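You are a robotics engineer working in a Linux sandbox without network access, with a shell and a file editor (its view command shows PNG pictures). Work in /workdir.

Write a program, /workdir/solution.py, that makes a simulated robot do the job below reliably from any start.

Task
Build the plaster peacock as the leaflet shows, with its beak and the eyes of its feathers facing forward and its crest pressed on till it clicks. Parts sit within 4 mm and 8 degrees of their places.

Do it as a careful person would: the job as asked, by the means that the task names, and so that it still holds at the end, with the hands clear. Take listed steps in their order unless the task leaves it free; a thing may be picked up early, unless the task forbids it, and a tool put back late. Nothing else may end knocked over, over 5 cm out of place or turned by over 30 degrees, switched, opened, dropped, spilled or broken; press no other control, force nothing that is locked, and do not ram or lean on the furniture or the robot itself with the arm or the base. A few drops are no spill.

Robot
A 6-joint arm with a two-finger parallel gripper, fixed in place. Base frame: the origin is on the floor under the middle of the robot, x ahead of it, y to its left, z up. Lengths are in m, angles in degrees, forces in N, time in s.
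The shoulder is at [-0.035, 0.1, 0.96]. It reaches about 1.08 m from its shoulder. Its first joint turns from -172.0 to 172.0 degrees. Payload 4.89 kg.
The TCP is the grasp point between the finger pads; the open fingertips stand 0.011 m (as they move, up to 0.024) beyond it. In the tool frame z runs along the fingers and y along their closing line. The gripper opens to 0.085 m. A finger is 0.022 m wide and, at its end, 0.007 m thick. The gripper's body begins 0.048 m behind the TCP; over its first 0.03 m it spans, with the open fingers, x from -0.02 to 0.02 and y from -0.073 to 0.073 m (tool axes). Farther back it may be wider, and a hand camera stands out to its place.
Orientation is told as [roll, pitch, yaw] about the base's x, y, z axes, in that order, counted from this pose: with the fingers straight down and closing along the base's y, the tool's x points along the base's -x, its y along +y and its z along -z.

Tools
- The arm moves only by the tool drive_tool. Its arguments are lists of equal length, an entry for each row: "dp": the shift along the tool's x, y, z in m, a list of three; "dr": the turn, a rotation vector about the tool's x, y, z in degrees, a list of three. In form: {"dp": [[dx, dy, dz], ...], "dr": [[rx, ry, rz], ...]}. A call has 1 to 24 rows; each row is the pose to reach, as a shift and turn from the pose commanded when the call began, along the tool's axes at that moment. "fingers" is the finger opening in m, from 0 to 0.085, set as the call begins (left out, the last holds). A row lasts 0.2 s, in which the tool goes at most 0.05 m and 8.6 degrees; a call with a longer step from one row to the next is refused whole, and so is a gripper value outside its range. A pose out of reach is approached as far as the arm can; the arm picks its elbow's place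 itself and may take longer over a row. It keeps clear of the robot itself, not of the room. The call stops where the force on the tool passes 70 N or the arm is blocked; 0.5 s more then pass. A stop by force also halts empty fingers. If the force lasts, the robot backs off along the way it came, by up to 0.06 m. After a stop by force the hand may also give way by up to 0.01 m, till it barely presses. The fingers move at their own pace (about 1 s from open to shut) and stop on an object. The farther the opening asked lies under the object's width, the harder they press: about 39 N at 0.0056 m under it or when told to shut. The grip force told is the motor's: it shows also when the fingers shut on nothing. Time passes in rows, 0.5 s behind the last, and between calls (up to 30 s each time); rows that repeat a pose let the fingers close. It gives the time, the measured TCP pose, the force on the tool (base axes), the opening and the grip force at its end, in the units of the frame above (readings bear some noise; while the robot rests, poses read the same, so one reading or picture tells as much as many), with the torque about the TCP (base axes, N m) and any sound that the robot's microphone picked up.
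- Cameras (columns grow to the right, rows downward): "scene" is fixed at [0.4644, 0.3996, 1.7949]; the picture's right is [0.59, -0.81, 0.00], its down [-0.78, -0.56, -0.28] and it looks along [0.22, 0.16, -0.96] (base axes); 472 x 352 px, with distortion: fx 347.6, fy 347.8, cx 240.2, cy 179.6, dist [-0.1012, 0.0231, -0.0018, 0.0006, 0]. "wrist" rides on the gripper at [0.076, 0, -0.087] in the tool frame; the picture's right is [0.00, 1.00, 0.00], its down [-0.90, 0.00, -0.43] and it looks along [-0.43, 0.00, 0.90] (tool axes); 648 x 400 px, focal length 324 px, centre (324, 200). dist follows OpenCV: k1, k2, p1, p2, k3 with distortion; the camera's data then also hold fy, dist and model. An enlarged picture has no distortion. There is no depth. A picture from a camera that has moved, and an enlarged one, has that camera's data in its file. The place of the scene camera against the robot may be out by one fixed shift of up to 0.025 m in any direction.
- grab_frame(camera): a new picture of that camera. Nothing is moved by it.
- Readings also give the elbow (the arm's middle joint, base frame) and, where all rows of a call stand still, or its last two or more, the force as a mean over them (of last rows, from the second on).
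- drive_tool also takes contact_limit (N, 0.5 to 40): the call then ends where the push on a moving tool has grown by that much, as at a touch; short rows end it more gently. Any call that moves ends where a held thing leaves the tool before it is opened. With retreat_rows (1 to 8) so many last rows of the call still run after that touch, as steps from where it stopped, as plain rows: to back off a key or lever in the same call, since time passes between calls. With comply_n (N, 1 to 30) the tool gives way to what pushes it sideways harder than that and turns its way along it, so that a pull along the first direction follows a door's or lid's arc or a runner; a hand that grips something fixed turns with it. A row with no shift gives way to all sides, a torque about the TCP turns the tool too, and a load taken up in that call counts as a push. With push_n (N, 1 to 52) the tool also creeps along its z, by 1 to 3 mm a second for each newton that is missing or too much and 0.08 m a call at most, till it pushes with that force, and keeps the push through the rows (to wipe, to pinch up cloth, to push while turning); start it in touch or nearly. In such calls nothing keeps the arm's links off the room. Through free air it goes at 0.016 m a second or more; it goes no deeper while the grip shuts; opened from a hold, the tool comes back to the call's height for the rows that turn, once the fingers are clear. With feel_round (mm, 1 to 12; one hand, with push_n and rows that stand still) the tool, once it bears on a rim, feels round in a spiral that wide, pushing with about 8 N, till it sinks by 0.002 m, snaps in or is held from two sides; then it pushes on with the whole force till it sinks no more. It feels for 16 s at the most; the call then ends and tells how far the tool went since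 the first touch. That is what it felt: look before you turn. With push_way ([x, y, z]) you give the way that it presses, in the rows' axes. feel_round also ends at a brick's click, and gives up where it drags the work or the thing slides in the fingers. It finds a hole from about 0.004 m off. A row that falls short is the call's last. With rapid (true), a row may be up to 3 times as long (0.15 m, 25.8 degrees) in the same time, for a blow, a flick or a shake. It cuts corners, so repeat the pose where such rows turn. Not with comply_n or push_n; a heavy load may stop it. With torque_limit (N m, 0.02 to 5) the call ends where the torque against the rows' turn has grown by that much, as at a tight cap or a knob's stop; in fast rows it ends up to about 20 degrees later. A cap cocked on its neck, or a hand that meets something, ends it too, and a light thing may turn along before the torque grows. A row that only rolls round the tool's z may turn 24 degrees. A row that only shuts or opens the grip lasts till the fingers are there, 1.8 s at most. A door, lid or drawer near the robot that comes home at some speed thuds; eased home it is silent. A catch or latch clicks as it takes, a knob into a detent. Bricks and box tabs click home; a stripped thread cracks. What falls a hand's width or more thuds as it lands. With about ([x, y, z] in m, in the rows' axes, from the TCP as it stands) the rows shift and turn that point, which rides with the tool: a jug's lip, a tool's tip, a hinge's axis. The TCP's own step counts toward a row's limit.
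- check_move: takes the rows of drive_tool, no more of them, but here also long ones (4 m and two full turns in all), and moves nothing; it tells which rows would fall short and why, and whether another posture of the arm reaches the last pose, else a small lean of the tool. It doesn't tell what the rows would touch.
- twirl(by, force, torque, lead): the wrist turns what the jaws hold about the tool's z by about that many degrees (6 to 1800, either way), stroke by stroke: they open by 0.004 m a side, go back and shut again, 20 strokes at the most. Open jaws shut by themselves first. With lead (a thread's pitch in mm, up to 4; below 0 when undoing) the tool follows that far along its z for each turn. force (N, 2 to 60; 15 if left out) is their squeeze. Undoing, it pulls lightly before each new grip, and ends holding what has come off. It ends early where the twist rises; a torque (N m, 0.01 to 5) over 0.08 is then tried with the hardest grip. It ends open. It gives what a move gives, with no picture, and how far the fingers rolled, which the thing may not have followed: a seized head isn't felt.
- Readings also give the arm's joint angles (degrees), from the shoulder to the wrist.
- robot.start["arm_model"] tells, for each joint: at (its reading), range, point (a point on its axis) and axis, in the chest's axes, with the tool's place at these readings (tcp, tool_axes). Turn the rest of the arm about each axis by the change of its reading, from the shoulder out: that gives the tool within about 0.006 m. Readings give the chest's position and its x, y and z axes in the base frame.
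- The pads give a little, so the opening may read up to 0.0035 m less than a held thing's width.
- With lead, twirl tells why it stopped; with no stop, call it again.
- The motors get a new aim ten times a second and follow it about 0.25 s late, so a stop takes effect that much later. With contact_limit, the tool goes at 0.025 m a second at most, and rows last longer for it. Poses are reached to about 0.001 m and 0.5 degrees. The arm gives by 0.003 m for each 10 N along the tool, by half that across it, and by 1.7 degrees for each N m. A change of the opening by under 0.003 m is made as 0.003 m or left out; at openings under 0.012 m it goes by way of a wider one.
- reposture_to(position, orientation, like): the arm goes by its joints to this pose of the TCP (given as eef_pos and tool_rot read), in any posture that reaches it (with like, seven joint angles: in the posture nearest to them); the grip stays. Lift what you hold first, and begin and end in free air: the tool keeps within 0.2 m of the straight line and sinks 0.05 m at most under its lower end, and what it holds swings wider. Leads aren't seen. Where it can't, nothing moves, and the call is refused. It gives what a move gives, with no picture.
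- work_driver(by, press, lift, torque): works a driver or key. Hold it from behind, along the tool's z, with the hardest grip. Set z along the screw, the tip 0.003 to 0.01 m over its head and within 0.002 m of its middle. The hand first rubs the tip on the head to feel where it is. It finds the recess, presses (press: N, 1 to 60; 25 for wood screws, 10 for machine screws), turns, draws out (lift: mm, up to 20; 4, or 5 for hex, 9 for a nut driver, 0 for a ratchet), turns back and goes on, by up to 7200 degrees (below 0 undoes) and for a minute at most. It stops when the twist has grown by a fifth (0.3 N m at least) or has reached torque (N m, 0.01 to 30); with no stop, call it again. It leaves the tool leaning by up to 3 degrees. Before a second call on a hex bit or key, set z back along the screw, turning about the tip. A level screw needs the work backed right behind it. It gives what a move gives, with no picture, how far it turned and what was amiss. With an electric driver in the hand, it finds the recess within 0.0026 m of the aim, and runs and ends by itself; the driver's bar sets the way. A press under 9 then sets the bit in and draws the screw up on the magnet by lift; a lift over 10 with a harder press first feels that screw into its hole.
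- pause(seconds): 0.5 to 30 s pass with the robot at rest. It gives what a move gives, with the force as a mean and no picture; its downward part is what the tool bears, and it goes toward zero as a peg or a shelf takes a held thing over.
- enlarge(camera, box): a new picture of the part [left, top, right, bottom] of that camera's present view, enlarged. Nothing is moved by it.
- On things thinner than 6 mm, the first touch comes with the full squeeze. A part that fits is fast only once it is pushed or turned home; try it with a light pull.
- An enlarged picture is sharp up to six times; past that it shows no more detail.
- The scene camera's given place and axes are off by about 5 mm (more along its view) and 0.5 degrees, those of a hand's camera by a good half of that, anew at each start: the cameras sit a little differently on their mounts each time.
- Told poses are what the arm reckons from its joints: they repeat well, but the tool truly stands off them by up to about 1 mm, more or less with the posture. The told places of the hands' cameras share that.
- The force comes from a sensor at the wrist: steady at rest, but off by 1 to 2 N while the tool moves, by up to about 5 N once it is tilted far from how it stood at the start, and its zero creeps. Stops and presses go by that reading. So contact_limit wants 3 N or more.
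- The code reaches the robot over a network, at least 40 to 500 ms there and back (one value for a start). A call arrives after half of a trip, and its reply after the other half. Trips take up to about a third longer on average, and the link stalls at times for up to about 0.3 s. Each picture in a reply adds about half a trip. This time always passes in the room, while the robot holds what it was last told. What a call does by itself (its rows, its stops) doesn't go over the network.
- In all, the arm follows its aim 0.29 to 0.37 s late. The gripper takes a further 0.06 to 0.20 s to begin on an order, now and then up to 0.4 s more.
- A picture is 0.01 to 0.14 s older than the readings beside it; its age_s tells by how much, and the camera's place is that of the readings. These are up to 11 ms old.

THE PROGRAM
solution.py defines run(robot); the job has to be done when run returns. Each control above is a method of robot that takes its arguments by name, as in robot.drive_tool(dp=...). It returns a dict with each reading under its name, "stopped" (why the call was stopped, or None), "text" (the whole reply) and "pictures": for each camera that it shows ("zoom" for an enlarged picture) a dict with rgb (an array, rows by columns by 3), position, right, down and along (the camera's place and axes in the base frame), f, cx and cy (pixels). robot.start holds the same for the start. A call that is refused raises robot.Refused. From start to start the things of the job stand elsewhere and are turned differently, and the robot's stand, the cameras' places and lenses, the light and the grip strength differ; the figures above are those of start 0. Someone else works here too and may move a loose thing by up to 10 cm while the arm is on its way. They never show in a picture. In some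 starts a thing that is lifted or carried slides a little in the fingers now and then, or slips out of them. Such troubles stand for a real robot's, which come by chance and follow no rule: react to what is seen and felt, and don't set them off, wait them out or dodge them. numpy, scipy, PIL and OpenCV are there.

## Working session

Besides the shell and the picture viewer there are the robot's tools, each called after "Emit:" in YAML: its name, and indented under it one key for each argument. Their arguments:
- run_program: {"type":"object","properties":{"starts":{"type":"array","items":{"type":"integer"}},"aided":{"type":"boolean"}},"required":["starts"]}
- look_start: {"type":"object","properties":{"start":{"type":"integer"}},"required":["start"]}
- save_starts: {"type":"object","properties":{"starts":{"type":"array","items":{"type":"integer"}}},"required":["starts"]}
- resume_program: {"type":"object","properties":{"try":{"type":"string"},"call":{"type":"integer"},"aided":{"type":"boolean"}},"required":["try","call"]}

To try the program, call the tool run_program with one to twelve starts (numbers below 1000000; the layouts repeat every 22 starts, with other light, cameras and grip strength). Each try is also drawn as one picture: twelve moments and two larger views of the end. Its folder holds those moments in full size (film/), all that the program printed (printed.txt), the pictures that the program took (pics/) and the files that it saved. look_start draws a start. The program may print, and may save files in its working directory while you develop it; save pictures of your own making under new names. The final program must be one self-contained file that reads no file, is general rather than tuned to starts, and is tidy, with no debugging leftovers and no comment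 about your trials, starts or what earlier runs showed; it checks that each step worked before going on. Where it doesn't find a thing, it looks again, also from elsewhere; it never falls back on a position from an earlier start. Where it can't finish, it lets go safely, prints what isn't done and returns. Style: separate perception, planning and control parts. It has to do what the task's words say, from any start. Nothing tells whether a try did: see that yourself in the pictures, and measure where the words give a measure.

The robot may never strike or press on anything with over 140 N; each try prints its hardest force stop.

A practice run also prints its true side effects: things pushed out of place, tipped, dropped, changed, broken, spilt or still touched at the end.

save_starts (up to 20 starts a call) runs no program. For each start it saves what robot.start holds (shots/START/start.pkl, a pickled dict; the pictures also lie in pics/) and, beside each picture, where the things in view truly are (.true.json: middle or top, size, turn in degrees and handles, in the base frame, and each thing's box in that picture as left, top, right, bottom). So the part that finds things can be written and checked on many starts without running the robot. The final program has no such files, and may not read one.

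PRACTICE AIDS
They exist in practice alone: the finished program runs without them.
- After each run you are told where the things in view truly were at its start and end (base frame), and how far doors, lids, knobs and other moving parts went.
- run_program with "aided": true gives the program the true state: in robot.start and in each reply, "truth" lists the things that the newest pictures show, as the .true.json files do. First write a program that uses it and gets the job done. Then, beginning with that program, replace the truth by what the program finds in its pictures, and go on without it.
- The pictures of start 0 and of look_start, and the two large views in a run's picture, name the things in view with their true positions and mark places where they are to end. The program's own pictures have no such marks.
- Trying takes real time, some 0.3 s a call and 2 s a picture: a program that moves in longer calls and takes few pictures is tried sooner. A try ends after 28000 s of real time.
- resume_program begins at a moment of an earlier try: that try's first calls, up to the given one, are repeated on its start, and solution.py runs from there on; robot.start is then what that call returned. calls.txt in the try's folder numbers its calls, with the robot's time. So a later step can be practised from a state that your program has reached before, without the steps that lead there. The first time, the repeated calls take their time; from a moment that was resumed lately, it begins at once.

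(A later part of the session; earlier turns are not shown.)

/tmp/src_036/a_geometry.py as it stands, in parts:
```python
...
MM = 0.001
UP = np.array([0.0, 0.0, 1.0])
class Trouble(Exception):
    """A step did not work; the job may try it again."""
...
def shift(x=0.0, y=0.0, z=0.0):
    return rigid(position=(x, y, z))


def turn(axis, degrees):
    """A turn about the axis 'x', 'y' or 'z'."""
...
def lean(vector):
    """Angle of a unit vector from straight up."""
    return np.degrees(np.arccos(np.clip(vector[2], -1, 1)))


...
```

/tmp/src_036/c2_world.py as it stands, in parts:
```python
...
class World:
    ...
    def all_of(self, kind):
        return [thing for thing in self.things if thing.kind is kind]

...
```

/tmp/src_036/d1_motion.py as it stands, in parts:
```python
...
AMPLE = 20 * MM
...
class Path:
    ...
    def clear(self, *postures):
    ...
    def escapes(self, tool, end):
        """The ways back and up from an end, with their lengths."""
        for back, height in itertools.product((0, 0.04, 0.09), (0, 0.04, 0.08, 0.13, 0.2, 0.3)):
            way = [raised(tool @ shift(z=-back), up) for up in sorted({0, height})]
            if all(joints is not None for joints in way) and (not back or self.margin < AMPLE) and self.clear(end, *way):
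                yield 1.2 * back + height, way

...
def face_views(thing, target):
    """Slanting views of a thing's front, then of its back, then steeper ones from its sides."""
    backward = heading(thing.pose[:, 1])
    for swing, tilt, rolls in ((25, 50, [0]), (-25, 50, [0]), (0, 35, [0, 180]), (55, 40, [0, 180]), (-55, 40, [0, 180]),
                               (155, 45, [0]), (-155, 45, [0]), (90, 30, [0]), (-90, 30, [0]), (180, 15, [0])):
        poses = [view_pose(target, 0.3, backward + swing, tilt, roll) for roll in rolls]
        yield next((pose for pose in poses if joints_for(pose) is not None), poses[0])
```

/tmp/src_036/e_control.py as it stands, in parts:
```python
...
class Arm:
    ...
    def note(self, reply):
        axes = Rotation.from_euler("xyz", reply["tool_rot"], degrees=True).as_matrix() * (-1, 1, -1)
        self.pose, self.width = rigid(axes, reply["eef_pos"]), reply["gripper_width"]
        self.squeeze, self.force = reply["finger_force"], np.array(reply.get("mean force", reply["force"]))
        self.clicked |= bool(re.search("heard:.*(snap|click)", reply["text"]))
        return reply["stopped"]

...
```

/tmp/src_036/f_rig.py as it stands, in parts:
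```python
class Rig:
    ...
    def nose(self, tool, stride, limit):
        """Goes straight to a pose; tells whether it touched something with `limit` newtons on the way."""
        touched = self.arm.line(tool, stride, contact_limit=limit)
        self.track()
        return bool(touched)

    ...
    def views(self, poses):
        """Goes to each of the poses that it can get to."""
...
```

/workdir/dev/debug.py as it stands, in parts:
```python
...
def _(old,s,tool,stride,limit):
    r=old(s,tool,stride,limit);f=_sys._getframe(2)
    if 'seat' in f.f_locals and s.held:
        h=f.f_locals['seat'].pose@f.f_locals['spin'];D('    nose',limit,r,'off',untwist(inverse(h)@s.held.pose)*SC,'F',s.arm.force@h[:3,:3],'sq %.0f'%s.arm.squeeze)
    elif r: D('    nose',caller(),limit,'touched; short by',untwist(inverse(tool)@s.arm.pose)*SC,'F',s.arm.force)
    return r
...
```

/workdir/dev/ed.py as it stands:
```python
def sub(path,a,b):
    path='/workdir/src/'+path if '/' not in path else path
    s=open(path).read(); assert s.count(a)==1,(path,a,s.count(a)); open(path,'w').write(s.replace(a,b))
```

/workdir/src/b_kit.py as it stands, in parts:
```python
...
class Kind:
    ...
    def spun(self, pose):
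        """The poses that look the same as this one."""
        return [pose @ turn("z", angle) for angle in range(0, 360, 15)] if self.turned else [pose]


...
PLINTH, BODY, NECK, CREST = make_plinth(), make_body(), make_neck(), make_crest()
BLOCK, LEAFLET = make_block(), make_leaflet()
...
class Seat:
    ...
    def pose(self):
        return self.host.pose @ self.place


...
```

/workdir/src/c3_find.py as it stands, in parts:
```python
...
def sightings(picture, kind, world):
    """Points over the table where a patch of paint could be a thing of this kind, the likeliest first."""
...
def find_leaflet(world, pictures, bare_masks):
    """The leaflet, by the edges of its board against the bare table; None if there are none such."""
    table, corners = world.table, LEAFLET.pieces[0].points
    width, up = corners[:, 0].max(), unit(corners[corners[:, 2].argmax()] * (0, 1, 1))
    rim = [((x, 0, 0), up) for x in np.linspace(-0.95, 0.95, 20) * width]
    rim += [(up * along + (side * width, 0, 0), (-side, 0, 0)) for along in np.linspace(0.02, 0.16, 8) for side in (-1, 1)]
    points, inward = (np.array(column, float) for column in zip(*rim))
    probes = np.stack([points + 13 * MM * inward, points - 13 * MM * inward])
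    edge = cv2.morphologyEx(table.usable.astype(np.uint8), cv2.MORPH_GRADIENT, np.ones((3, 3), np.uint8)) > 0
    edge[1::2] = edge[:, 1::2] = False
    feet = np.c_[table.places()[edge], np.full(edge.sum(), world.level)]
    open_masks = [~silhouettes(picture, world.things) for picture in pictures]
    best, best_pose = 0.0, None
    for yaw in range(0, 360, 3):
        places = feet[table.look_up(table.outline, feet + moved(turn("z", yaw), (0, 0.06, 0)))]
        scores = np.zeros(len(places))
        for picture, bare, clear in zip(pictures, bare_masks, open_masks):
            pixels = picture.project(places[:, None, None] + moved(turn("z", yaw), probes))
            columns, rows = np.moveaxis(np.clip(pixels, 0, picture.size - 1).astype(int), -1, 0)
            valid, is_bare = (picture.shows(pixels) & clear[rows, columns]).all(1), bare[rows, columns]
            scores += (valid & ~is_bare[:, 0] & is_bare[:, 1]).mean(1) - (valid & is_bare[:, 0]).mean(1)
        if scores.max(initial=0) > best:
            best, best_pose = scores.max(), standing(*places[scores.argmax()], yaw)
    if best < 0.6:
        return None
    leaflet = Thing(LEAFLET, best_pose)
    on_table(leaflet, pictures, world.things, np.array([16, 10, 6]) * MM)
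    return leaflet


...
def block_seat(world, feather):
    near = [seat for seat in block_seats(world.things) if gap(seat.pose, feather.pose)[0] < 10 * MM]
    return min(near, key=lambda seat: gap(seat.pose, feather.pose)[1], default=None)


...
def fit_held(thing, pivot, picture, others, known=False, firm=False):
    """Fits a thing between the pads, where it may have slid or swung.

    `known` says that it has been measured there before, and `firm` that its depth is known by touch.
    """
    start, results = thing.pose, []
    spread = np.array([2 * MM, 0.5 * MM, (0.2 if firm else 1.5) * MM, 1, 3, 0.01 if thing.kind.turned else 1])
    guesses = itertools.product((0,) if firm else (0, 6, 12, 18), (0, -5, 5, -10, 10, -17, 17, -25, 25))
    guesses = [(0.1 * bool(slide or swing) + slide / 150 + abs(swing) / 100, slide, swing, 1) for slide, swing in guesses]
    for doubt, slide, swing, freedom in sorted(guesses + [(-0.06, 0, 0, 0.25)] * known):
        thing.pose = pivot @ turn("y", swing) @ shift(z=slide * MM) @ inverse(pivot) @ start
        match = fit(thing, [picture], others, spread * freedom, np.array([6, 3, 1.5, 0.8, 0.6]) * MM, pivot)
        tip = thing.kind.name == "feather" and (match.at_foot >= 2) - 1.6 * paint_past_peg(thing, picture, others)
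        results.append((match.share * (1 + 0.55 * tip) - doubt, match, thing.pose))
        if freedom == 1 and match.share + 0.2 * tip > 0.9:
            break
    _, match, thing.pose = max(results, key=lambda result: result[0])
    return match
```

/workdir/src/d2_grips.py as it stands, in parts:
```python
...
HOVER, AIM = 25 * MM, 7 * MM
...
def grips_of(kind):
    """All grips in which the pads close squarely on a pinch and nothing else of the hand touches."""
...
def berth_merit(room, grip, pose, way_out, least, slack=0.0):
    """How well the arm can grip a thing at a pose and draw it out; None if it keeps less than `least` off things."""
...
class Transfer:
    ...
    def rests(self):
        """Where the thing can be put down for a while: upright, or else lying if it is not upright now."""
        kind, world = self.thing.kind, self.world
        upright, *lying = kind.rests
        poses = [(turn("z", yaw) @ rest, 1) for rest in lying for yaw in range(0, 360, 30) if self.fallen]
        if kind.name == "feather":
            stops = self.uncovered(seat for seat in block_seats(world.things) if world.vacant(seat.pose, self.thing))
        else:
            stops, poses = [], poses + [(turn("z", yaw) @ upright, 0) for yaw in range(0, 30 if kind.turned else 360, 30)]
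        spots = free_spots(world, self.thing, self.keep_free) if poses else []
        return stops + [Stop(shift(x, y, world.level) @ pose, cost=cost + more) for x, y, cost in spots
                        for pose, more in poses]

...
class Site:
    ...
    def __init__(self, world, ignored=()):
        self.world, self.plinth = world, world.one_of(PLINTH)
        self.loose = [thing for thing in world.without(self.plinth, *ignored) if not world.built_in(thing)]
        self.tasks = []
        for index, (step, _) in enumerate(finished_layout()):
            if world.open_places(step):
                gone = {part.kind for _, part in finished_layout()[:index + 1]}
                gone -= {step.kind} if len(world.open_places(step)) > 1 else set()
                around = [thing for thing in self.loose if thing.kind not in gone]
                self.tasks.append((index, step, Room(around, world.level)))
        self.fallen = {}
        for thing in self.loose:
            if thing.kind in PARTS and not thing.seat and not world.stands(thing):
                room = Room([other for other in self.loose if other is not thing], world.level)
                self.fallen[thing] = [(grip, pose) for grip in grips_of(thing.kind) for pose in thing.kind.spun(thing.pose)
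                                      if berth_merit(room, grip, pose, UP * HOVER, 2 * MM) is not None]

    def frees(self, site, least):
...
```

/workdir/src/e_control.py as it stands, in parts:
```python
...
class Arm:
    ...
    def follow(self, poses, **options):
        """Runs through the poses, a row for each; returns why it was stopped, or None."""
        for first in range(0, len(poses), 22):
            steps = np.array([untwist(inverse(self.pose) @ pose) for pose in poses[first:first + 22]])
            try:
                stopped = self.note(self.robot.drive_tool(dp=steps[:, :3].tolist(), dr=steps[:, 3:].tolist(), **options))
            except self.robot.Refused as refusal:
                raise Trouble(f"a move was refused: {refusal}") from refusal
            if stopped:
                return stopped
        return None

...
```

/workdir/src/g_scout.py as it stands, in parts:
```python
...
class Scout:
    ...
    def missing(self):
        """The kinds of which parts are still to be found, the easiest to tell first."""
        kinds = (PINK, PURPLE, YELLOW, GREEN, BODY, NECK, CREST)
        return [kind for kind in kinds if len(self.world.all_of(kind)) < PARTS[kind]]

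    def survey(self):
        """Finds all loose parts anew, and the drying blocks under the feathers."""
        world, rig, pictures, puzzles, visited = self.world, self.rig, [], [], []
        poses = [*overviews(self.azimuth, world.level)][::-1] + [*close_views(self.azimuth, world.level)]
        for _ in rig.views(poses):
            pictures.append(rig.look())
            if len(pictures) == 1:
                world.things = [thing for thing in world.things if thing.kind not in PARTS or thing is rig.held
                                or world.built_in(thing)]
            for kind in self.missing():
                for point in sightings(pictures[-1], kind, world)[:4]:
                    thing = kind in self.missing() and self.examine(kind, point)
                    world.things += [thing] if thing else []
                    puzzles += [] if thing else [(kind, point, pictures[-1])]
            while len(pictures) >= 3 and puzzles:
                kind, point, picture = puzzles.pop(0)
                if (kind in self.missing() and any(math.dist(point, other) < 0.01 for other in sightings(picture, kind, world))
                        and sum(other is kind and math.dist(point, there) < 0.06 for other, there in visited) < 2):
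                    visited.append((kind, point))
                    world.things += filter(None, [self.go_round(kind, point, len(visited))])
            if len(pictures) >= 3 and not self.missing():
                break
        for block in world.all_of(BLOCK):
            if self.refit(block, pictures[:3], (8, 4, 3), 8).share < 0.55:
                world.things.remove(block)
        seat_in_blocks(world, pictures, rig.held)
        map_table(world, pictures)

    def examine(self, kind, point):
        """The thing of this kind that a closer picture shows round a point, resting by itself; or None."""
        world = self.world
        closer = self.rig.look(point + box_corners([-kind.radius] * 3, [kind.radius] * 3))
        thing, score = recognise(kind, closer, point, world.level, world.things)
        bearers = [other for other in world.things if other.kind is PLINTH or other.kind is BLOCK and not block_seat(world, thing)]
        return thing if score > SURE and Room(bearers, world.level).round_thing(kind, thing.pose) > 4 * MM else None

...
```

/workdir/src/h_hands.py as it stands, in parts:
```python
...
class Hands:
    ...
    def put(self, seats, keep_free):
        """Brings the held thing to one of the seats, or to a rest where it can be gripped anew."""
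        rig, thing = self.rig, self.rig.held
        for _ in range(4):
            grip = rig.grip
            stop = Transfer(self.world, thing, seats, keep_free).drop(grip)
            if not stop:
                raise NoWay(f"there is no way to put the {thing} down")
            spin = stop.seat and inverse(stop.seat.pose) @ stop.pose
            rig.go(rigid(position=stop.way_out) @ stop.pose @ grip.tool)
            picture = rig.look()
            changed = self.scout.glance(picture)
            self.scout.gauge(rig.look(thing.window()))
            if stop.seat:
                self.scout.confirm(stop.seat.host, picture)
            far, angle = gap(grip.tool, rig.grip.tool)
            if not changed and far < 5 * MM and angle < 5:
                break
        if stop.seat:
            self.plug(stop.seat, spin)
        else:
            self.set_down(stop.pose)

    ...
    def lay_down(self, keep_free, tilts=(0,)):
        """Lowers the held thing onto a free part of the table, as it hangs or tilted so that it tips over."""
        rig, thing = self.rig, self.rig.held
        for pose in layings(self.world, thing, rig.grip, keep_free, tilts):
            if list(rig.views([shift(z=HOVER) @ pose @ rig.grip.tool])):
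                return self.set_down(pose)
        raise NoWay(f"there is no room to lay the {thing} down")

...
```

```bash
cd /workdir && cat > /tmp/e2.py <<'E'
exec(open('/workdir/dev/ed.py').read())
sub('c3_find.py','''    rim += [(up * along + (side * width, 0, 0), (-side, 0, 0)) for along in np.linspace(0.02, 0.16, 8) for side in (-1, 1)]
''','''    rim += [(up * along + (side * width, 0, 0), (-side, 0, 0))
            for along in np.linspace(0.02, 0.16, 8) for side in (-1, 1)]
''')
sub('c3_find.py','''    guesses = itertools.product((0,) if firm else (0, 6, 12, 18), (0, -5, 5, -10, 10, -17, 17, -25, 25))
    guesses = [(0.1 * bool(slide or swing) + slide / 150 + abs(swing) / 100, slide, swing, 1) for slide, swing in guesses]
''','''    guesses = [(0.1 * bool(slide or swing) + slide / 150 + abs(swing) / 100, slide, swing, 1)
               for slide in ((0,) if firm else (0, 6, 12, 18)) for swing in (0, -5, 5, -10, 10, -17, 17, -25, 25)]
''')
sub('d1_motion.py','''            if all(joints is not None for joints in way) and (not back or self.margin < AMPLE) and self.clear(end, *way):
''','''            if (not back or self.margin < AMPLE) and all(step is not None for step in way) and self.clear(end, *way):
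''')
sub('d1_motion.py','''    for swing, tilt, rolls in ((25, 50, [0]), (-25, 50, [0]), (0, 35, [0, 180]), (55, 40, [0, 180]), (-55, 40, [0, 180]),
                               (155, 45, [0]), (-155, 45, [0]), (90, 30, [0]), (-90, 30, [0]), (180, 15, [0])):
''','''    for swing, tilt, rolls in ((25, 50, [0]), (-25, 50, [0]), (0, 35, [0, 180]), (55, 40, [0, 180]),
                               (-55, 40, [0, 180]), (155, 45, [0]), (-155, 45, [0]), (90, 30, [0]), (-90, 30, [0]),
                               (180, 15, [0])):
''')
sub('d2_grips.py','''            stops, poses = [], poses + [(turn("z", yaw) @ upright, 0) for yaw in range(0, 30 if kind.turned else 360, 30)]
''','''            stops = []
            poses += [(turn("z", yaw) @ upright, 0) for yaw in range(0, 30 if kind.turned else 360, 30)]
''')
sub('d2_grips.py','''                self.fallen[thing] = [(grip, pose) for grip in grips_of(thing.kind) for pose in thing.kind.spun(thing.pose)
                                      if berth_merit(room, grip, pose, UP * HOVER, 2 * MM) is not None]
''','''                options = itertools.product(grips_of(thing.kind), thing.kind.spun(thing.pose))
                self.fallen[thing] = [(grip, pose) for grip, pose in options
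                                      if berth_merit(room, grip, pose, UP * HOVER, 2 * MM) is not None]
''')
sub('e_control.py','''                stopped = self.note(self.robot.drive_tool(dp=steps[:, :3].tolist(), dr=steps[:, 3:].tolist(), **options))
            except self.robot.Refused as refusal:
                raise Trouble(f"a move was refused: {refusal}") from refusal
            if stopped:
                return stopped
''','''                reply = self.robot.drive_tool(dp=steps[:, :3].tolist(), dr=steps[:, 3:].tolist(), **options)
            except self.robot.Refused as refusal:
                raise Trouble(f"a move was refused: {refusal}") from refusal
            if stopped := self.note(reply):
                return stopped
''')
sub('g_scout.py','''                if (kind in self.missing() and any(math.dist(point, other) < 0.01 for other in sightings(picture, kind, world))
                        and sum(other is kind and math.dist(point, there) < 0.06 for other, there in visited) < 2):
''','''                unsolved = any(math.dist(point, other) < 0.01 for other in sightings(picture, kind, world))
                visits = sum(other is kind and math.dist(point, there) < 0.06 for other, there in visited)
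                if kind in self.missing() and unsolved and visits < 2:
''')
sub('g_scout.py','''        bearers = [other for other in world.things if other.kind is PLINTH or other.kind is BLOCK and not block_seat(world, thing)]
''','''        bearers = world.all_of(PLINTH) + ([] if block_seat(world, thing) else world.all_of(BLOCK))
''')
E
python /tmp/e2.py; awk 'length>120{print FILENAME": "FNR": "length}' src/*.py; sed -n 345,353p runs/036_start262/calls.txt | cut -c1-200; cat dev/res.py; python -m pyflakes --version; python -m pylint --version
```

```text
345 769.5 s enlarge
346 775.3 s drive_tool
347 779.3 s drive_tool
348 779.7 s enlarge
349 780.2 s enlarge
350 784.9 s drive_tool
351 787.2 s drive_tool
352 788.9 s drive_tool
353 791.5 s drive_tool
# python dev/res.py RUN CALL [extra files]: builds a solution that goes on from the saved state
import sys,pickle,zlib,base64,os
S=pickle.load(open(f'/workdir/runs/{sys.argv[1]}/states.pkl','rb'))
if len(sys.argv)<3: print(list(S));sys.exit()
c=int(sys.argv[2]);b=base64.b64encode(zlib.compress(pickle.dumps(S[c]))).decode()
open('/tmp/res.py','w').write(f'''
import zlib,base64
_S=_pk.loads(zlib.decompress(base64.b64decode("{b}")));CALLS[0]={c}
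_K=dict(plinth=PLINTH,body=BODY,neck=NECK,crest=CREST,block=BLOCK,leaflet=LEAFLET,green=GREEN,yellow=YELLOW,pink=PINK,purple=PURPLE)
@wrap(Job,'__init__')
def _(old,s,robot):
    class R:
        start=dict(robot.start);Refused=robot.Refused
        def __getattr__(_,n): return getattr(robot,n)
    R.start['pictures']=dict(scene=None,wrist=dict(right=[1,0,0],down=[0,1,0],along=[0,0,1],position=[0,0,0]))
    old(s,R());w=s.world
    things,w.level,us,ol,s.rig.arm.correction,s.rig.arm.mount,s.scout.azimuth,s.site_ready=_S
    w.things=[Thing(_K[n.split()[0]],p) for n,p,_ in things]
    for t,(_,_,q) in zip(w.things,things):
        if q: t.seat=Seat(w.things[q[0]],PLACES[q[1]] if isinstance(q[1],int) else q[1],q[2])
    sh=w.table.usable.shape;w.table.usable,w.table.outline=(np.unpackbits(a)[:sh[0]*sh[1]].reshape(sh)>0 for a in (us,ol))
_first=[1]
@wrap(Job,'take_stock')
def _(old,s):
    if not(_first and _first.pop()): old(s)
''')
os.system('python /workdir/dev/mk.py /workdir/dev/debug.py /tmp/res.py '+' '.join(sys.argv[3:]))
python3.13: No module named pyflakes
python3.13: No module named pylint
```

```bash
cd /workdir && cat > dev/expn.py <<'E'
import numpy as np
def run(robot):
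    def show(tag,r=None):
        p=robot.grab_frame(camera='wrist');T=p.get('truth')
        T=T.get('things',T) if isinstance(T,dict) else T
        if isinstance(T,dict): T=[x for v in T.values() for x in (v['things'] if isinstance(v,dict) else v)]
        for x in T:
            if 'neck' in x['name']: print(tag,{k:x[k] for k in x if k in('centre','tilt','turn')},r and (np.round(r['force'],1),round(r['gripper_width'],4),r['finger_force'],np.round(r['eef_pos'],4)))
    show('start',robot.start)
    z=[[0,0,0]]*2
    MODE
E
sed 's/MODE/show("open",robot.drive_tool(dp=z,dr=z,fingers=0.0394));show("p",robot.pause(seconds=1))/' dev/expn.py > solution.py
```

```text
(no output)
```

Emit:
resume_program:
  try: "036_start262"
  call: 351
  aided: true

```text
start 262: the program ran to its end; ended at 793 s after 5 calls; force stops 0; side effects: none; picture: runs/037_start262/film.png
truly, at the start (base frame, m): peacock plinth middle [0.54, 0.655, 0.788], turned 52.0 degrees; peacock body middle [0.507, 0.849, 0.761], turned -171.0 degrees; peacock neck middle [0.505, 0.48, 0.784], turned -160.0 degrees; green tail feather middle [0.346, 0.827, 0.81], turned -26.0 degrees; yellow tail feather middle [0.761, 0.462, 0.81], turned -45.0 degrees; pink tail feather middle [0.238, 0.88, 0.81], turned -26.0 degrees; purple tail feather middle [0.803, 0.42, 0.81], turned -45.0 degrees; pink tail feather middle [0.718, 0.504, 0.81], turned -45.0 degrees; yellow tail feather middle [0.4, 0.801, 0.81], turned -26.0 degrees; green tail feather middle [0.292, 0.853, 0.81], turned -26.0 degrees; peacock crest middle [0.715, 0.37, 0.749], turned 147.0 degrees
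truly, at the end (base frame, m): peacock plinth middle [0.465, 0.612, 0.788], turned 102.0 degrees; peacock body middle [0.476, 0.615, 0.784], turned 102.0 degrees; peacock neck middle [0.82, 0.217, 0.749], turned 19.0 degrees; green tail feather middle [0.441, 0.519, 0.821], turned 102.0 degrees; yellow tail feather middle [0.436, 0.54, 0.848], turned 102.0 degrees; pink tail feather middle [0.431, 0.569, 0.866], turned 102.0 degrees; purple tail feather middle [0.424, 0.604, 0.872], turned 102.0 degrees; pink tail feather middle [0.416, 0.639, 0.866], turned 102.0 degrees; yellow tail feather middle [0.411, 0.668, 0.848], turned 102.0 degrees; green tail feather middle [0.406, 0.688, 0.821], turned 102.0 degrees; peacock crest middle [0.715, 0.37, 0.749], turned 147.0 degrees; drying block middle [0.739, 0.483, 0.755], turned -45.0 degrees
start {'centre': [0.806, 0.254, 0.784], 'tilt': 1} (array([-0.5,  0.9,  1.7]), 0.0176, 15.4, array([0.8057, 0.267 , 0.8282]))
open {'centre': [0.82, 0.217, 0.749], 'tilt': 91} (array([-0.7,  0.6,  1.3]), 0.0392, 0.1, array([0.8057, 0.2669, 0.8282]))
p {'centre': [0.82, 0.217, 0.749], 'tilt': 91} (array([-0.3,  0.8,  1.5]), 0.0392, 0.0, array([0.8057, 0.2669, 0.8282]))
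```

```bash
cd /workdir && sed 's/MODE/[show("open%s"%w,robot.drive_tool(dp=z,dr=z,fingers=w)) for w in (0.0172,0.0203,0.0394)];show("p",robot.pause(seconds=1))/' dev/expn.py > solution.py
```

```text
(no output)
```

Emit:
resume_program:
  try: "036_start262"
  call: 351
  aided: true

```text
start 262: the program ran to its end; ended at 797 s after 9 calls; force stops 0; side effects: none; picture: runs/038_start262/film.png
truly, at the start (base frame, m): peacock plinth middle [0.54, 0.655, 0.788], turned 52.0 degrees; peacock body middle [0.507, 0.849, 0.761], turned -171.0 degrees; peacock neck middle [0.505, 0.48, 0.784], turned -160.0 degrees; green tail feather middle [0.346, 0.827, 0.81], turned -26.0 degrees; yellow tail feather middle [0.761, 0.462, 0.81], turned -45.0 degrees; pink tail feather middle [0.238, 0.88, 0.81], turned -26.0 degrees; purple tail feather middle [0.803, 0.42, 0.81], turned -45.0 degrees; pink tail feather middle [0.718, 0.504, 0.81], turned -45.0 degrees; yellow tail feather middle [0.4, 0.801, 0.81], turned -26.0 degrees; green tail feather middle [0.292, 0.853, 0.81], turned -26.0 degrees; peacock crest middle [0.715, 0.37, 0.749], turned 147.0 degrees
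truly, at the end (base frame, m): peacock plinth middle [0.465, 0.612, 0.788], turned 102.0 degrees; peacock body middle [0.476, 0.615, 0.784], turned 102.0 degrees; peacock neck middle [0.82, 0.217, 0.749], turned 19.0 degrees; green tail feather middle [0.441, 0.519, 0.821], turned 102.0 degrees; yellow tail feather middle [0.436, 0.54, 0.848], turned 102.0 degrees; pink tail feather middle [0.431, 0.569, 0.866], turned 102.0 degrees; purple tail feather middle [0.424, 0.604, 0.872], turned 102.0 degrees; pink tail feather middle [0.416, 0.639, 0.866], turned 102.0 degrees; yellow tail feather middle [0.411, 0.668, 0.848], turned 102.0 degrees; green tail feather middle [0.406, 0.688, 0.821], turned 102.0 degrees; peacock crest middle [0.715, 0.37, 0.749], turned 147.0 degrees; drying block middle [0.739, 0.483, 0.755], turned -45.0 degrees
start {'centre': [0.806, 0.254, 0.784], 'tilt': 1} (array([-0.5,  0.9,  1.7]), 0.0176, 15.4, array([0.8057, 0.267 , 0.8282]))
open0.0172 {'centre': [0.82, 0.217, 0.749], 'tilt': 91} (array([-0.3,  0.7,  1.3]), 0.0173, 0.1, array([0.8057, 0.2668, 0.8282]))
open0.0203 {'centre': [0.82, 0.217, 0.749], 'tilt': 91} (array([-0.4,  0.5,  1.9]), 0.0203, 0.0, array([0.8057, 0.2668, 0.8282]))
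open0.0394 {'centre': [0.82, 0.217, 0.749], 'tilt': 91} (array([-0.3,  0.5,  1.5]), 0.0392, 0.0, array([0.8057, 0.2668, 0.8282]))
p {'centre': [0.82, 0.217, 0.749], 'tilt': 91} (array([-0.4,  0.6,  1.7]), 0.0392, 0.1, array([0.8057, 0.2668, 0.8282]))
```

```bash
cd /workdir && cat > dev/expn.py <<'E'
import numpy as np
from scipy.spatial.transform import Rotation
def run(robot):
    def show(tag,r=None):
        p=robot.grab_frame(camera='wrist');T=p.get('truth')
        T=T.get('things',T) if isinstance(T,dict) else T
        if isinstance(T,dict): T=[x for v in T.values() for x in (v['things'] if isinstance(v,dict) else v)]
        for x in T:
            if 'neck' in x['name']: print(tag,{k:x[k] for k in x if k in('centre','tilt','turn')},r and (np.round(r['force'],1),round(r['gripper_width'],4),r['finger_force'],np.round(r['eef_pos'],4)))
    r=robot.start;z=[[0,0,0]]*2
    R=Rotation.from_euler("xyz", r["tool_rot"], degrees=True).as_matrix() * (-1, 1, -1)
    foot=R.T@(np.array([.806,.255,.74])-r['eef_pos']);up=R[2]
    sign=np.sign(R[:,1]@[.94,.33,0])   # + tips the head toward the beak
    a=ANGLE*sign
    robot.drive_tool(dp=[list(up*.003)]*2,dr=[[0,a,0]]*2,about=list(foot))
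    r=robot.drive_tool(dp=[list(-up*.001*k) for k in range(1,10)],dr=[[0,0,0]]*9,contact_limit=3)
    show('down',r)
    show("open",robot.drive_tool(dp=z,dr=z,fingers=0.0394))
E
sed 's/ANGLE/-1.2/' dev/expn.py > solution.py
```

```text
(no output)
```

Emit:
resume_program:
  try: "036_start262"
  call: 351
  aided: true

```text
start 262: the program ran to its end; ended at 794 s after 5 calls; force stops 0; side effects: none; picture: runs/039_start262/film.png
truly, at the start (base frame, m): peacock plinth middle [0.54, 0.655, 0.788], turned 52.0 degrees; peacock body middle [0.507, 0.849, 0.761], turned -171.0 degrees; peacock neck middle [0.505, 0.48, 0.784], turned -160.0 degrees; green tail feather middle [0.346, 0.827, 0.81], turned -26.0 degrees; yellow tail feather middle [0.761, 0.462, 0.81], turned -45.0 degrees; pink tail feather middle [0.238, 0.88, 0.81], turned -26.0 degrees; purple tail feather middle [0.803, 0.42, 0.81], turned -45.0 degrees; pink tail feather middle [0.718, 0.504, 0.81], turned -45.0 degrees; yellow tail feather middle [0.4, 0.801, 0.81], turned -26.0 degrees; green tail feather middle [0.292, 0.853, 0.81], turned -26.0 degrees; peacock crest middle [0.715, 0.37, 0.749], turned 147.0 degrees
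truly, at the end (base frame, m): peacock plinth middle [0.465, 0.612, 0.788], turned 102.0 degrees; peacock body middle [0.476, 0.615, 0.784], turned 102.0 degrees; peacock neck middle [0.82, 0.217, 0.749], turned 19.0 degrees; green tail feather middle [0.441, 0.519, 0.821], turned 102.0 degrees; yellow tail feather middle [0.436, 0.54, 0.848], turned 102.0 degrees; pink tail feather middle [0.431, 0.569, 0.866], turned 102.0 degrees; purple tail feather middle [0.424, 0.604, 0.872], turned 102.0 degrees; pink tail feather middle [0.416, 0.639, 0.866], turned 102.0 degrees; yellow tail feather middle [0.411, 0.668, 0.848], turned 102.0 degrees; green tail feather middle [0.406, 0.688, 0.821], turned 102.0 degrees; peacock crest middle [0.715, 0.37, 0.749], turned 147.0 degrees; drying block middle [0.739, 0.483, 0.755], turned -45.0 degrees
down {'centre': [0.805, 0.255, 0.785], 'tilt': 2} (array([-0.5,  0.3,  1.4]), 0.0176, 15.2, array([0.8054, 0.2684, 0.8279]))
open {'centre': [0.82, 0.217, 0.749], 'tilt': 91} (array([-0.9,  0.2,  1.4]), 0.0392, 0.1, array([0.8054, 0.2683, 0.8279]))
```

```bash
cd /workdir && sed 's/ANGLE/-2.6/' dev/expn.py > solution.py
```

```text
(no output)
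```

Emit:
resume_program:
  try: "036_start262"
  call: 351
  aided: true

```text
start 262: the program ran to its end; ended at 794 s after 5 calls; force stops 0; side effects: none; picture: runs/040_start262/film.png
truly, at the start (base frame, m): peacock plinth middle [0.54, 0.655, 0.788], turned 52.0 degrees; peacock body middle [0.507, 0.849, 0.761], turned -171.0 degrees; peacock neck middle [0.505, 0.48, 0.784], turned -160.0 degrees; green tail feather middle [0.346, 0.827, 0.81], turned -26.0 degrees; yellow tail feather middle [0.761, 0.462, 0.81], turned -45.0 degrees; pink tail feather middle [0.238, 0.88, 0.81], turned -26.0 degrees; purple tail feather middle [0.803, 0.42, 0.81], turned -45.0 degrees; pink tail feather middle [0.718, 0.504, 0.81], turned -45.0 degrees; yellow tail feather middle [0.4, 0.801, 0.81], turned -26.0 degrees; green tail feather middle [0.292, 0.853, 0.81], turned -26.0 degrees; peacock crest middle [0.715, 0.37, 0.749], turned 147.0 degrees
truly, at the end (base frame, m): peacock plinth middle [0.465, 0.612, 0.788], turned 102.0 degrees; peacock body middle [0.476, 0.615, 0.784], turned 102.0 degrees; peacock neck middle [0.793, 0.22, 0.749], turned -17.0 degrees; green tail feather middle [0.441, 0.519, 0.821], turned 102.0 degrees; yellow tail feather middle [0.436, 0.54, 0.848], turned 102.0 degrees; pink tail feather middle [0.431, 0.569, 0.866], turned 102.0 degrees; purple tail feather middle [0.424, 0.604, 0.872], turned 102.0 degrees; pink tail feather middle [0.416, 0.639, 0.866], turned 102.0 degrees; yellow tail feather middle [0.411, 0.668, 0.848], turned 102.0 degrees; green tail feather middle [0.406, 0.688, 0.821], turned 102.0 degrees; peacock crest middle [0.715, 0.37, 0.749], turned 147.0 degrees;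 drying block middle [0.739, 0.483, 0.755], turned -45.0 degrees
down {'centre': [0.805, 0.257, 0.785], 'tilt': 3} (array([-0.3,  0.3,  1.3]), 0.0176, 15.0, array([0.8053, 0.2709, 0.8277]))
open {'centre': [0.792, 0.22, 0.75], 'tilt': 92} (array([-0.9,  0.1,  1.3]), 0.0392, 0.1, array([0.8053, 0.271 , 0.8277]))
```

```bash
cd /workdir && sed 's/ANGLE/1.1/' dev/expn.py > solution.py
```

```text
(no output)
```

Emit:
resume_program:
  try: "036_start262"
  call: 351
  aided: true

```text
start 262: the program ran to its end; ended at 793 s after 5 calls; force stops 0; side effects: none; picture: runs/041_start262/film.png
truly, at the start (base frame, m): peacock plinth middle [0.54, 0.655, 0.788], turned 52.0 degrees; peacock body middle [0.507, 0.849, 0.761], turned -171.0 degrees; peacock neck middle [0.505, 0.48, 0.784], turned -160.0 degrees; green tail feather middle [0.346, 0.827, 0.81], turned -26.0 degrees; yellow tail feather middle [0.761, 0.462, 0.81], turned -45.0 degrees; pink tail feather middle [0.238, 0.88, 0.81], turned -26.0 degrees; purple tail feather middle [0.803, 0.42, 0.81], turned -45.0 degrees; pink tail feather middle [0.718, 0.504, 0.81], turned -45.0 degrees; yellow tail feather middle [0.4, 0.801, 0.81], turned -26.0 degrees; green tail feather middle [0.292, 0.853, 0.81], turned -26.0 degrees; peacock crest middle [0.715, 0.37, 0.749], turned 147.0 degrees
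truly, at the end (base frame, m): peacock plinth middle [0.465, 0.612, 0.788], turned 102.0 degrees; peacock body middle [0.476, 0.615, 0.784], turned 102.0 degrees; peacock neck middle [0.805, 0.254, 0.784], turned 1.0 degrees; green tail feather middle [0.441, 0.519, 0.821], turned 102.0 degrees; yellow tail feather middle [0.436, 0.54, 0.848], turned 102.0 degrees; pink tail feather middle [0.431, 0.569, 0.866], turned 102.0 degrees; purple tail feather middle [0.424, 0.604, 0.872], turned 102.0 degrees; pink tail feather middle [0.416, 0.639, 0.866], turned 102.0 degrees; yellow tail feather middle [0.411, 0.668, 0.848], turned 102.0 degrees; green tail feather middle [0.406, 0.688, 0.821], turned 102.0 degrees; peacock crest middle [0.715, 0.37, 0.749], turned 147.0 degrees; drying block middle [0.739, 0.483, 0.755], turned -45.0 degrees
down {'centre': [0.805, 0.254, 0.784], 'tilt': 0} (array([-0.4,  0.3,  1.4]), 0.0176, 15.2, array([0.805 , 0.2658, 0.828 ]))
open {'centre': [0.805, 0.254, 0.784], 'tilt': 0} (array([-0.7,  0.3,  1.4]), 0.0392, 0.1, array([0.805 , 0.2658, 0.828 ]))
```

```bash
cd /workdir && sed 's/ANGLE/2.3/' dev/expn.py > solution.py
```

```text
(no output)
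```

Emit:
resume_program:
  try: "036_start262"
  call: 351
  aided: true

```text
start 262: the program ran to its end; ended at 794 s after 5 calls; force stops 0; side effects: none; picture: runs/042_start262/film.png
truly, at the start (base frame, m): peacock plinth middle [0.54, 0.655, 0.788], turned 52.0 degrees; peacock body middle [0.507, 0.849, 0.761], turned -171.0 degrees; peacock neck middle [0.505, 0.48, 0.784], turned -160.0 degrees; green tail feather middle [0.346, 0.827, 0.81], turned -26.0 degrees; yellow tail feather middle [0.761, 0.462, 0.81], turned -45.0 degrees; pink tail feather middle [0.238, 0.88, 0.81], turned -26.0 degrees; purple tail feather middle [0.803, 0.42, 0.81], turned -45.0 degrees; pink tail feather middle [0.718, 0.504, 0.81], turned -45.0 degrees; yellow tail feather middle [0.4, 0.801, 0.81], turned -26.0 degrees; green tail feather middle [0.292, 0.853, 0.81], turned -26.0 degrees; peacock crest middle [0.715, 0.37, 0.749], turned 147.0 degrees
truly, at the end (base frame, m): peacock plinth middle [0.465, 0.612, 0.788], turned 102.0 degrees; peacock body middle [0.476, 0.615, 0.784], turned 102.0 degrees; peacock neck middle [0.806, 0.254, 0.784], turned 1.0 degrees; green tail feather middle [0.441, 0.519, 0.821], turned 102.0 degrees; yellow tail feather middle [0.436, 0.54, 0.848], turned 102.0 degrees; pink tail feather middle [0.431, 0.569, 0.866], turned 102.0 degrees; purple tail feather middle [0.424, 0.604, 0.872], turned 102.0 degrees; pink tail feather middle [0.416, 0.639, 0.866], turned 102.0 degrees; yellow tail feather middle [0.411, 0.668, 0.848], turned 102.0 degrees; green tail feather middle [0.406, 0.688, 0.821], turned 102.0 degrees; peacock crest middle [0.715, 0.37, 0.749], turned 147.0 degrees; drying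 block middle [0.739, 0.483, 0.755], turned -45.0 degrees
down {'centre': [0.806, 0.253, 0.784], 'tilt': 1} (array([-0.3, -0.1,  1.4]), 0.0176, 15.2, array([0.8061, 0.2637, 0.8282]))
open {'centre': [0.806, 0.254, 0.784], 'tilt': 0} (array([-0.4, -0.2,  1. ]), 0.0392, 0.1, array([0.8054, 0.2643, 0.8284]))
```

```bash
cd /workdir && sed 's/ANGLE/3.3/' dev/expn.py > solution.py
```

```text
(no output)
```

Emit:
resume_program:
  try: "036_start262"
  call: 351
  aided: true

```text
start 262: the program ran to its end; ended at 794 s after 5 calls; force stops 0; side effects: none; picture: runs/043_start262/film.png
truly, at the start (base frame, m): peacock plinth middle [0.54, 0.655, 0.788], turned 52.0 degrees; peacock body middle [0.507, 0.849, 0.761], turned -171.0 degrees; peacock neck middle [0.505, 0.48, 0.784], turned -160.0 degrees; green tail feather middle [0.346, 0.827, 0.81], turned -26.0 degrees; yellow tail feather middle [0.761, 0.462, 0.81], turned -45.0 degrees; pink tail feather middle [0.238, 0.88, 0.81], turned -26.0 degrees; purple tail feather middle [0.803, 0.42, 0.81], turned -45.0 degrees; pink tail feather middle [0.718, 0.504, 0.81], turned -45.0 degrees; yellow tail feather middle [0.4, 0.801, 0.81], turned -26.0 degrees; green tail feather middle [0.292, 0.853, 0.81], turned -26.0 degrees; peacock crest middle [0.715, 0.37, 0.749], turned 147.0 degrees
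truly, at the end (base frame, m): peacock plinth middle [0.465, 0.612, 0.788], turned 102.0 degrees; peacock body middle [0.476, 0.615, 0.784], turned 102.0 degrees; peacock neck middle [0.805, 0.254, 0.784], turned 1.0 degrees; green tail feather middle [0.441, 0.519, 0.821], turned 102.0 degrees; yellow tail feather middle [0.436, 0.54, 0.848], turned 102.0 degrees; pink tail feather middle [0.431, 0.569, 0.866], turned 102.0 degrees; purple tail feather middle [0.424, 0.604, 0.872], turned 102.0 degrees; pink tail feather middle [0.416, 0.639, 0.866], turned 102.0 degrees; yellow tail feather middle [0.411, 0.668, 0.848], turned 102.0 degrees; green tail feather middle [0.406, 0.688, 0.821], turned 102.0 degrees; peacock crest middle [0.715, 0.37, 0.749], turned 147.0 degrees; drying block middle [0.739, 0.483, 0.755], turned -45.0 degrees
down {'centre': [0.805, 0.253, 0.784], 'tilt': 2} (array([-0.5,  0.3,  1.3]), 0.0176, 15.2, array([0.8054, 0.2625, 0.8284]))
open {'centre': [0.805, 0.254, 0.784], 'tilt': 0} (array([-0.6,  0.1,  1.6]), 0.0392, 0.1, array([0.8054, 0.2625, 0.8284]))
```

```bash
cd /workdir && cat > /tmp/e3.py <<'E'
exec(open('/workdir/dev/ed.py').read())
sub('h_hands.py','''        rig, thing = self.rig, self.rig.held
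        touched = rig.nose(shift(z=5 * MM) @ pose @ rig.grip.tool, 4 * MM, 3)
        if not touched and not rig.nose(shift(z=-18 * MM) @ pose @ rig.grip.tool, 1.3 * MM, 3):
            rig.nose(shift(z=HOVER) @ pose @ rig.grip.tool, 5 * MM, 8)
''','''        """The neck is set down leaning forward a little, since from a backward lean it rocks over onto its beak."""
        rig, thing = self.rig, self.rig.held
        tool = pose @ turn("x", 1.2 if thing.kind is NECK and lean(pose[:3, 2]) < 5 else 0) @ rig.grip.tool
        if not rig.nose(shift(z=5 * MM) @ tool, 4 * MM, 3) and not rig.nose(shift(z=-18 * MM) @ tool, 1.3 * MM, 3):
            rig.nose(shift(z=HOVER) @ tool, 5 * MM, 8)
''')
sub('h_hands.py','''            if list(rig.views([shift(z=HOVER)''','''            if list(rig.views([shift(z=HOVER)''')
E
python /tmp/e3.py; sed -i "s/f=_sys._getframe(2)/f=_sys._getframe(2);f=f.f_back if f.f_code.co_name in('lower','rise_from_rim') else f/" dev/debug.py; python dev/mk.py dev/debug.py
```

```text
(no output)
```

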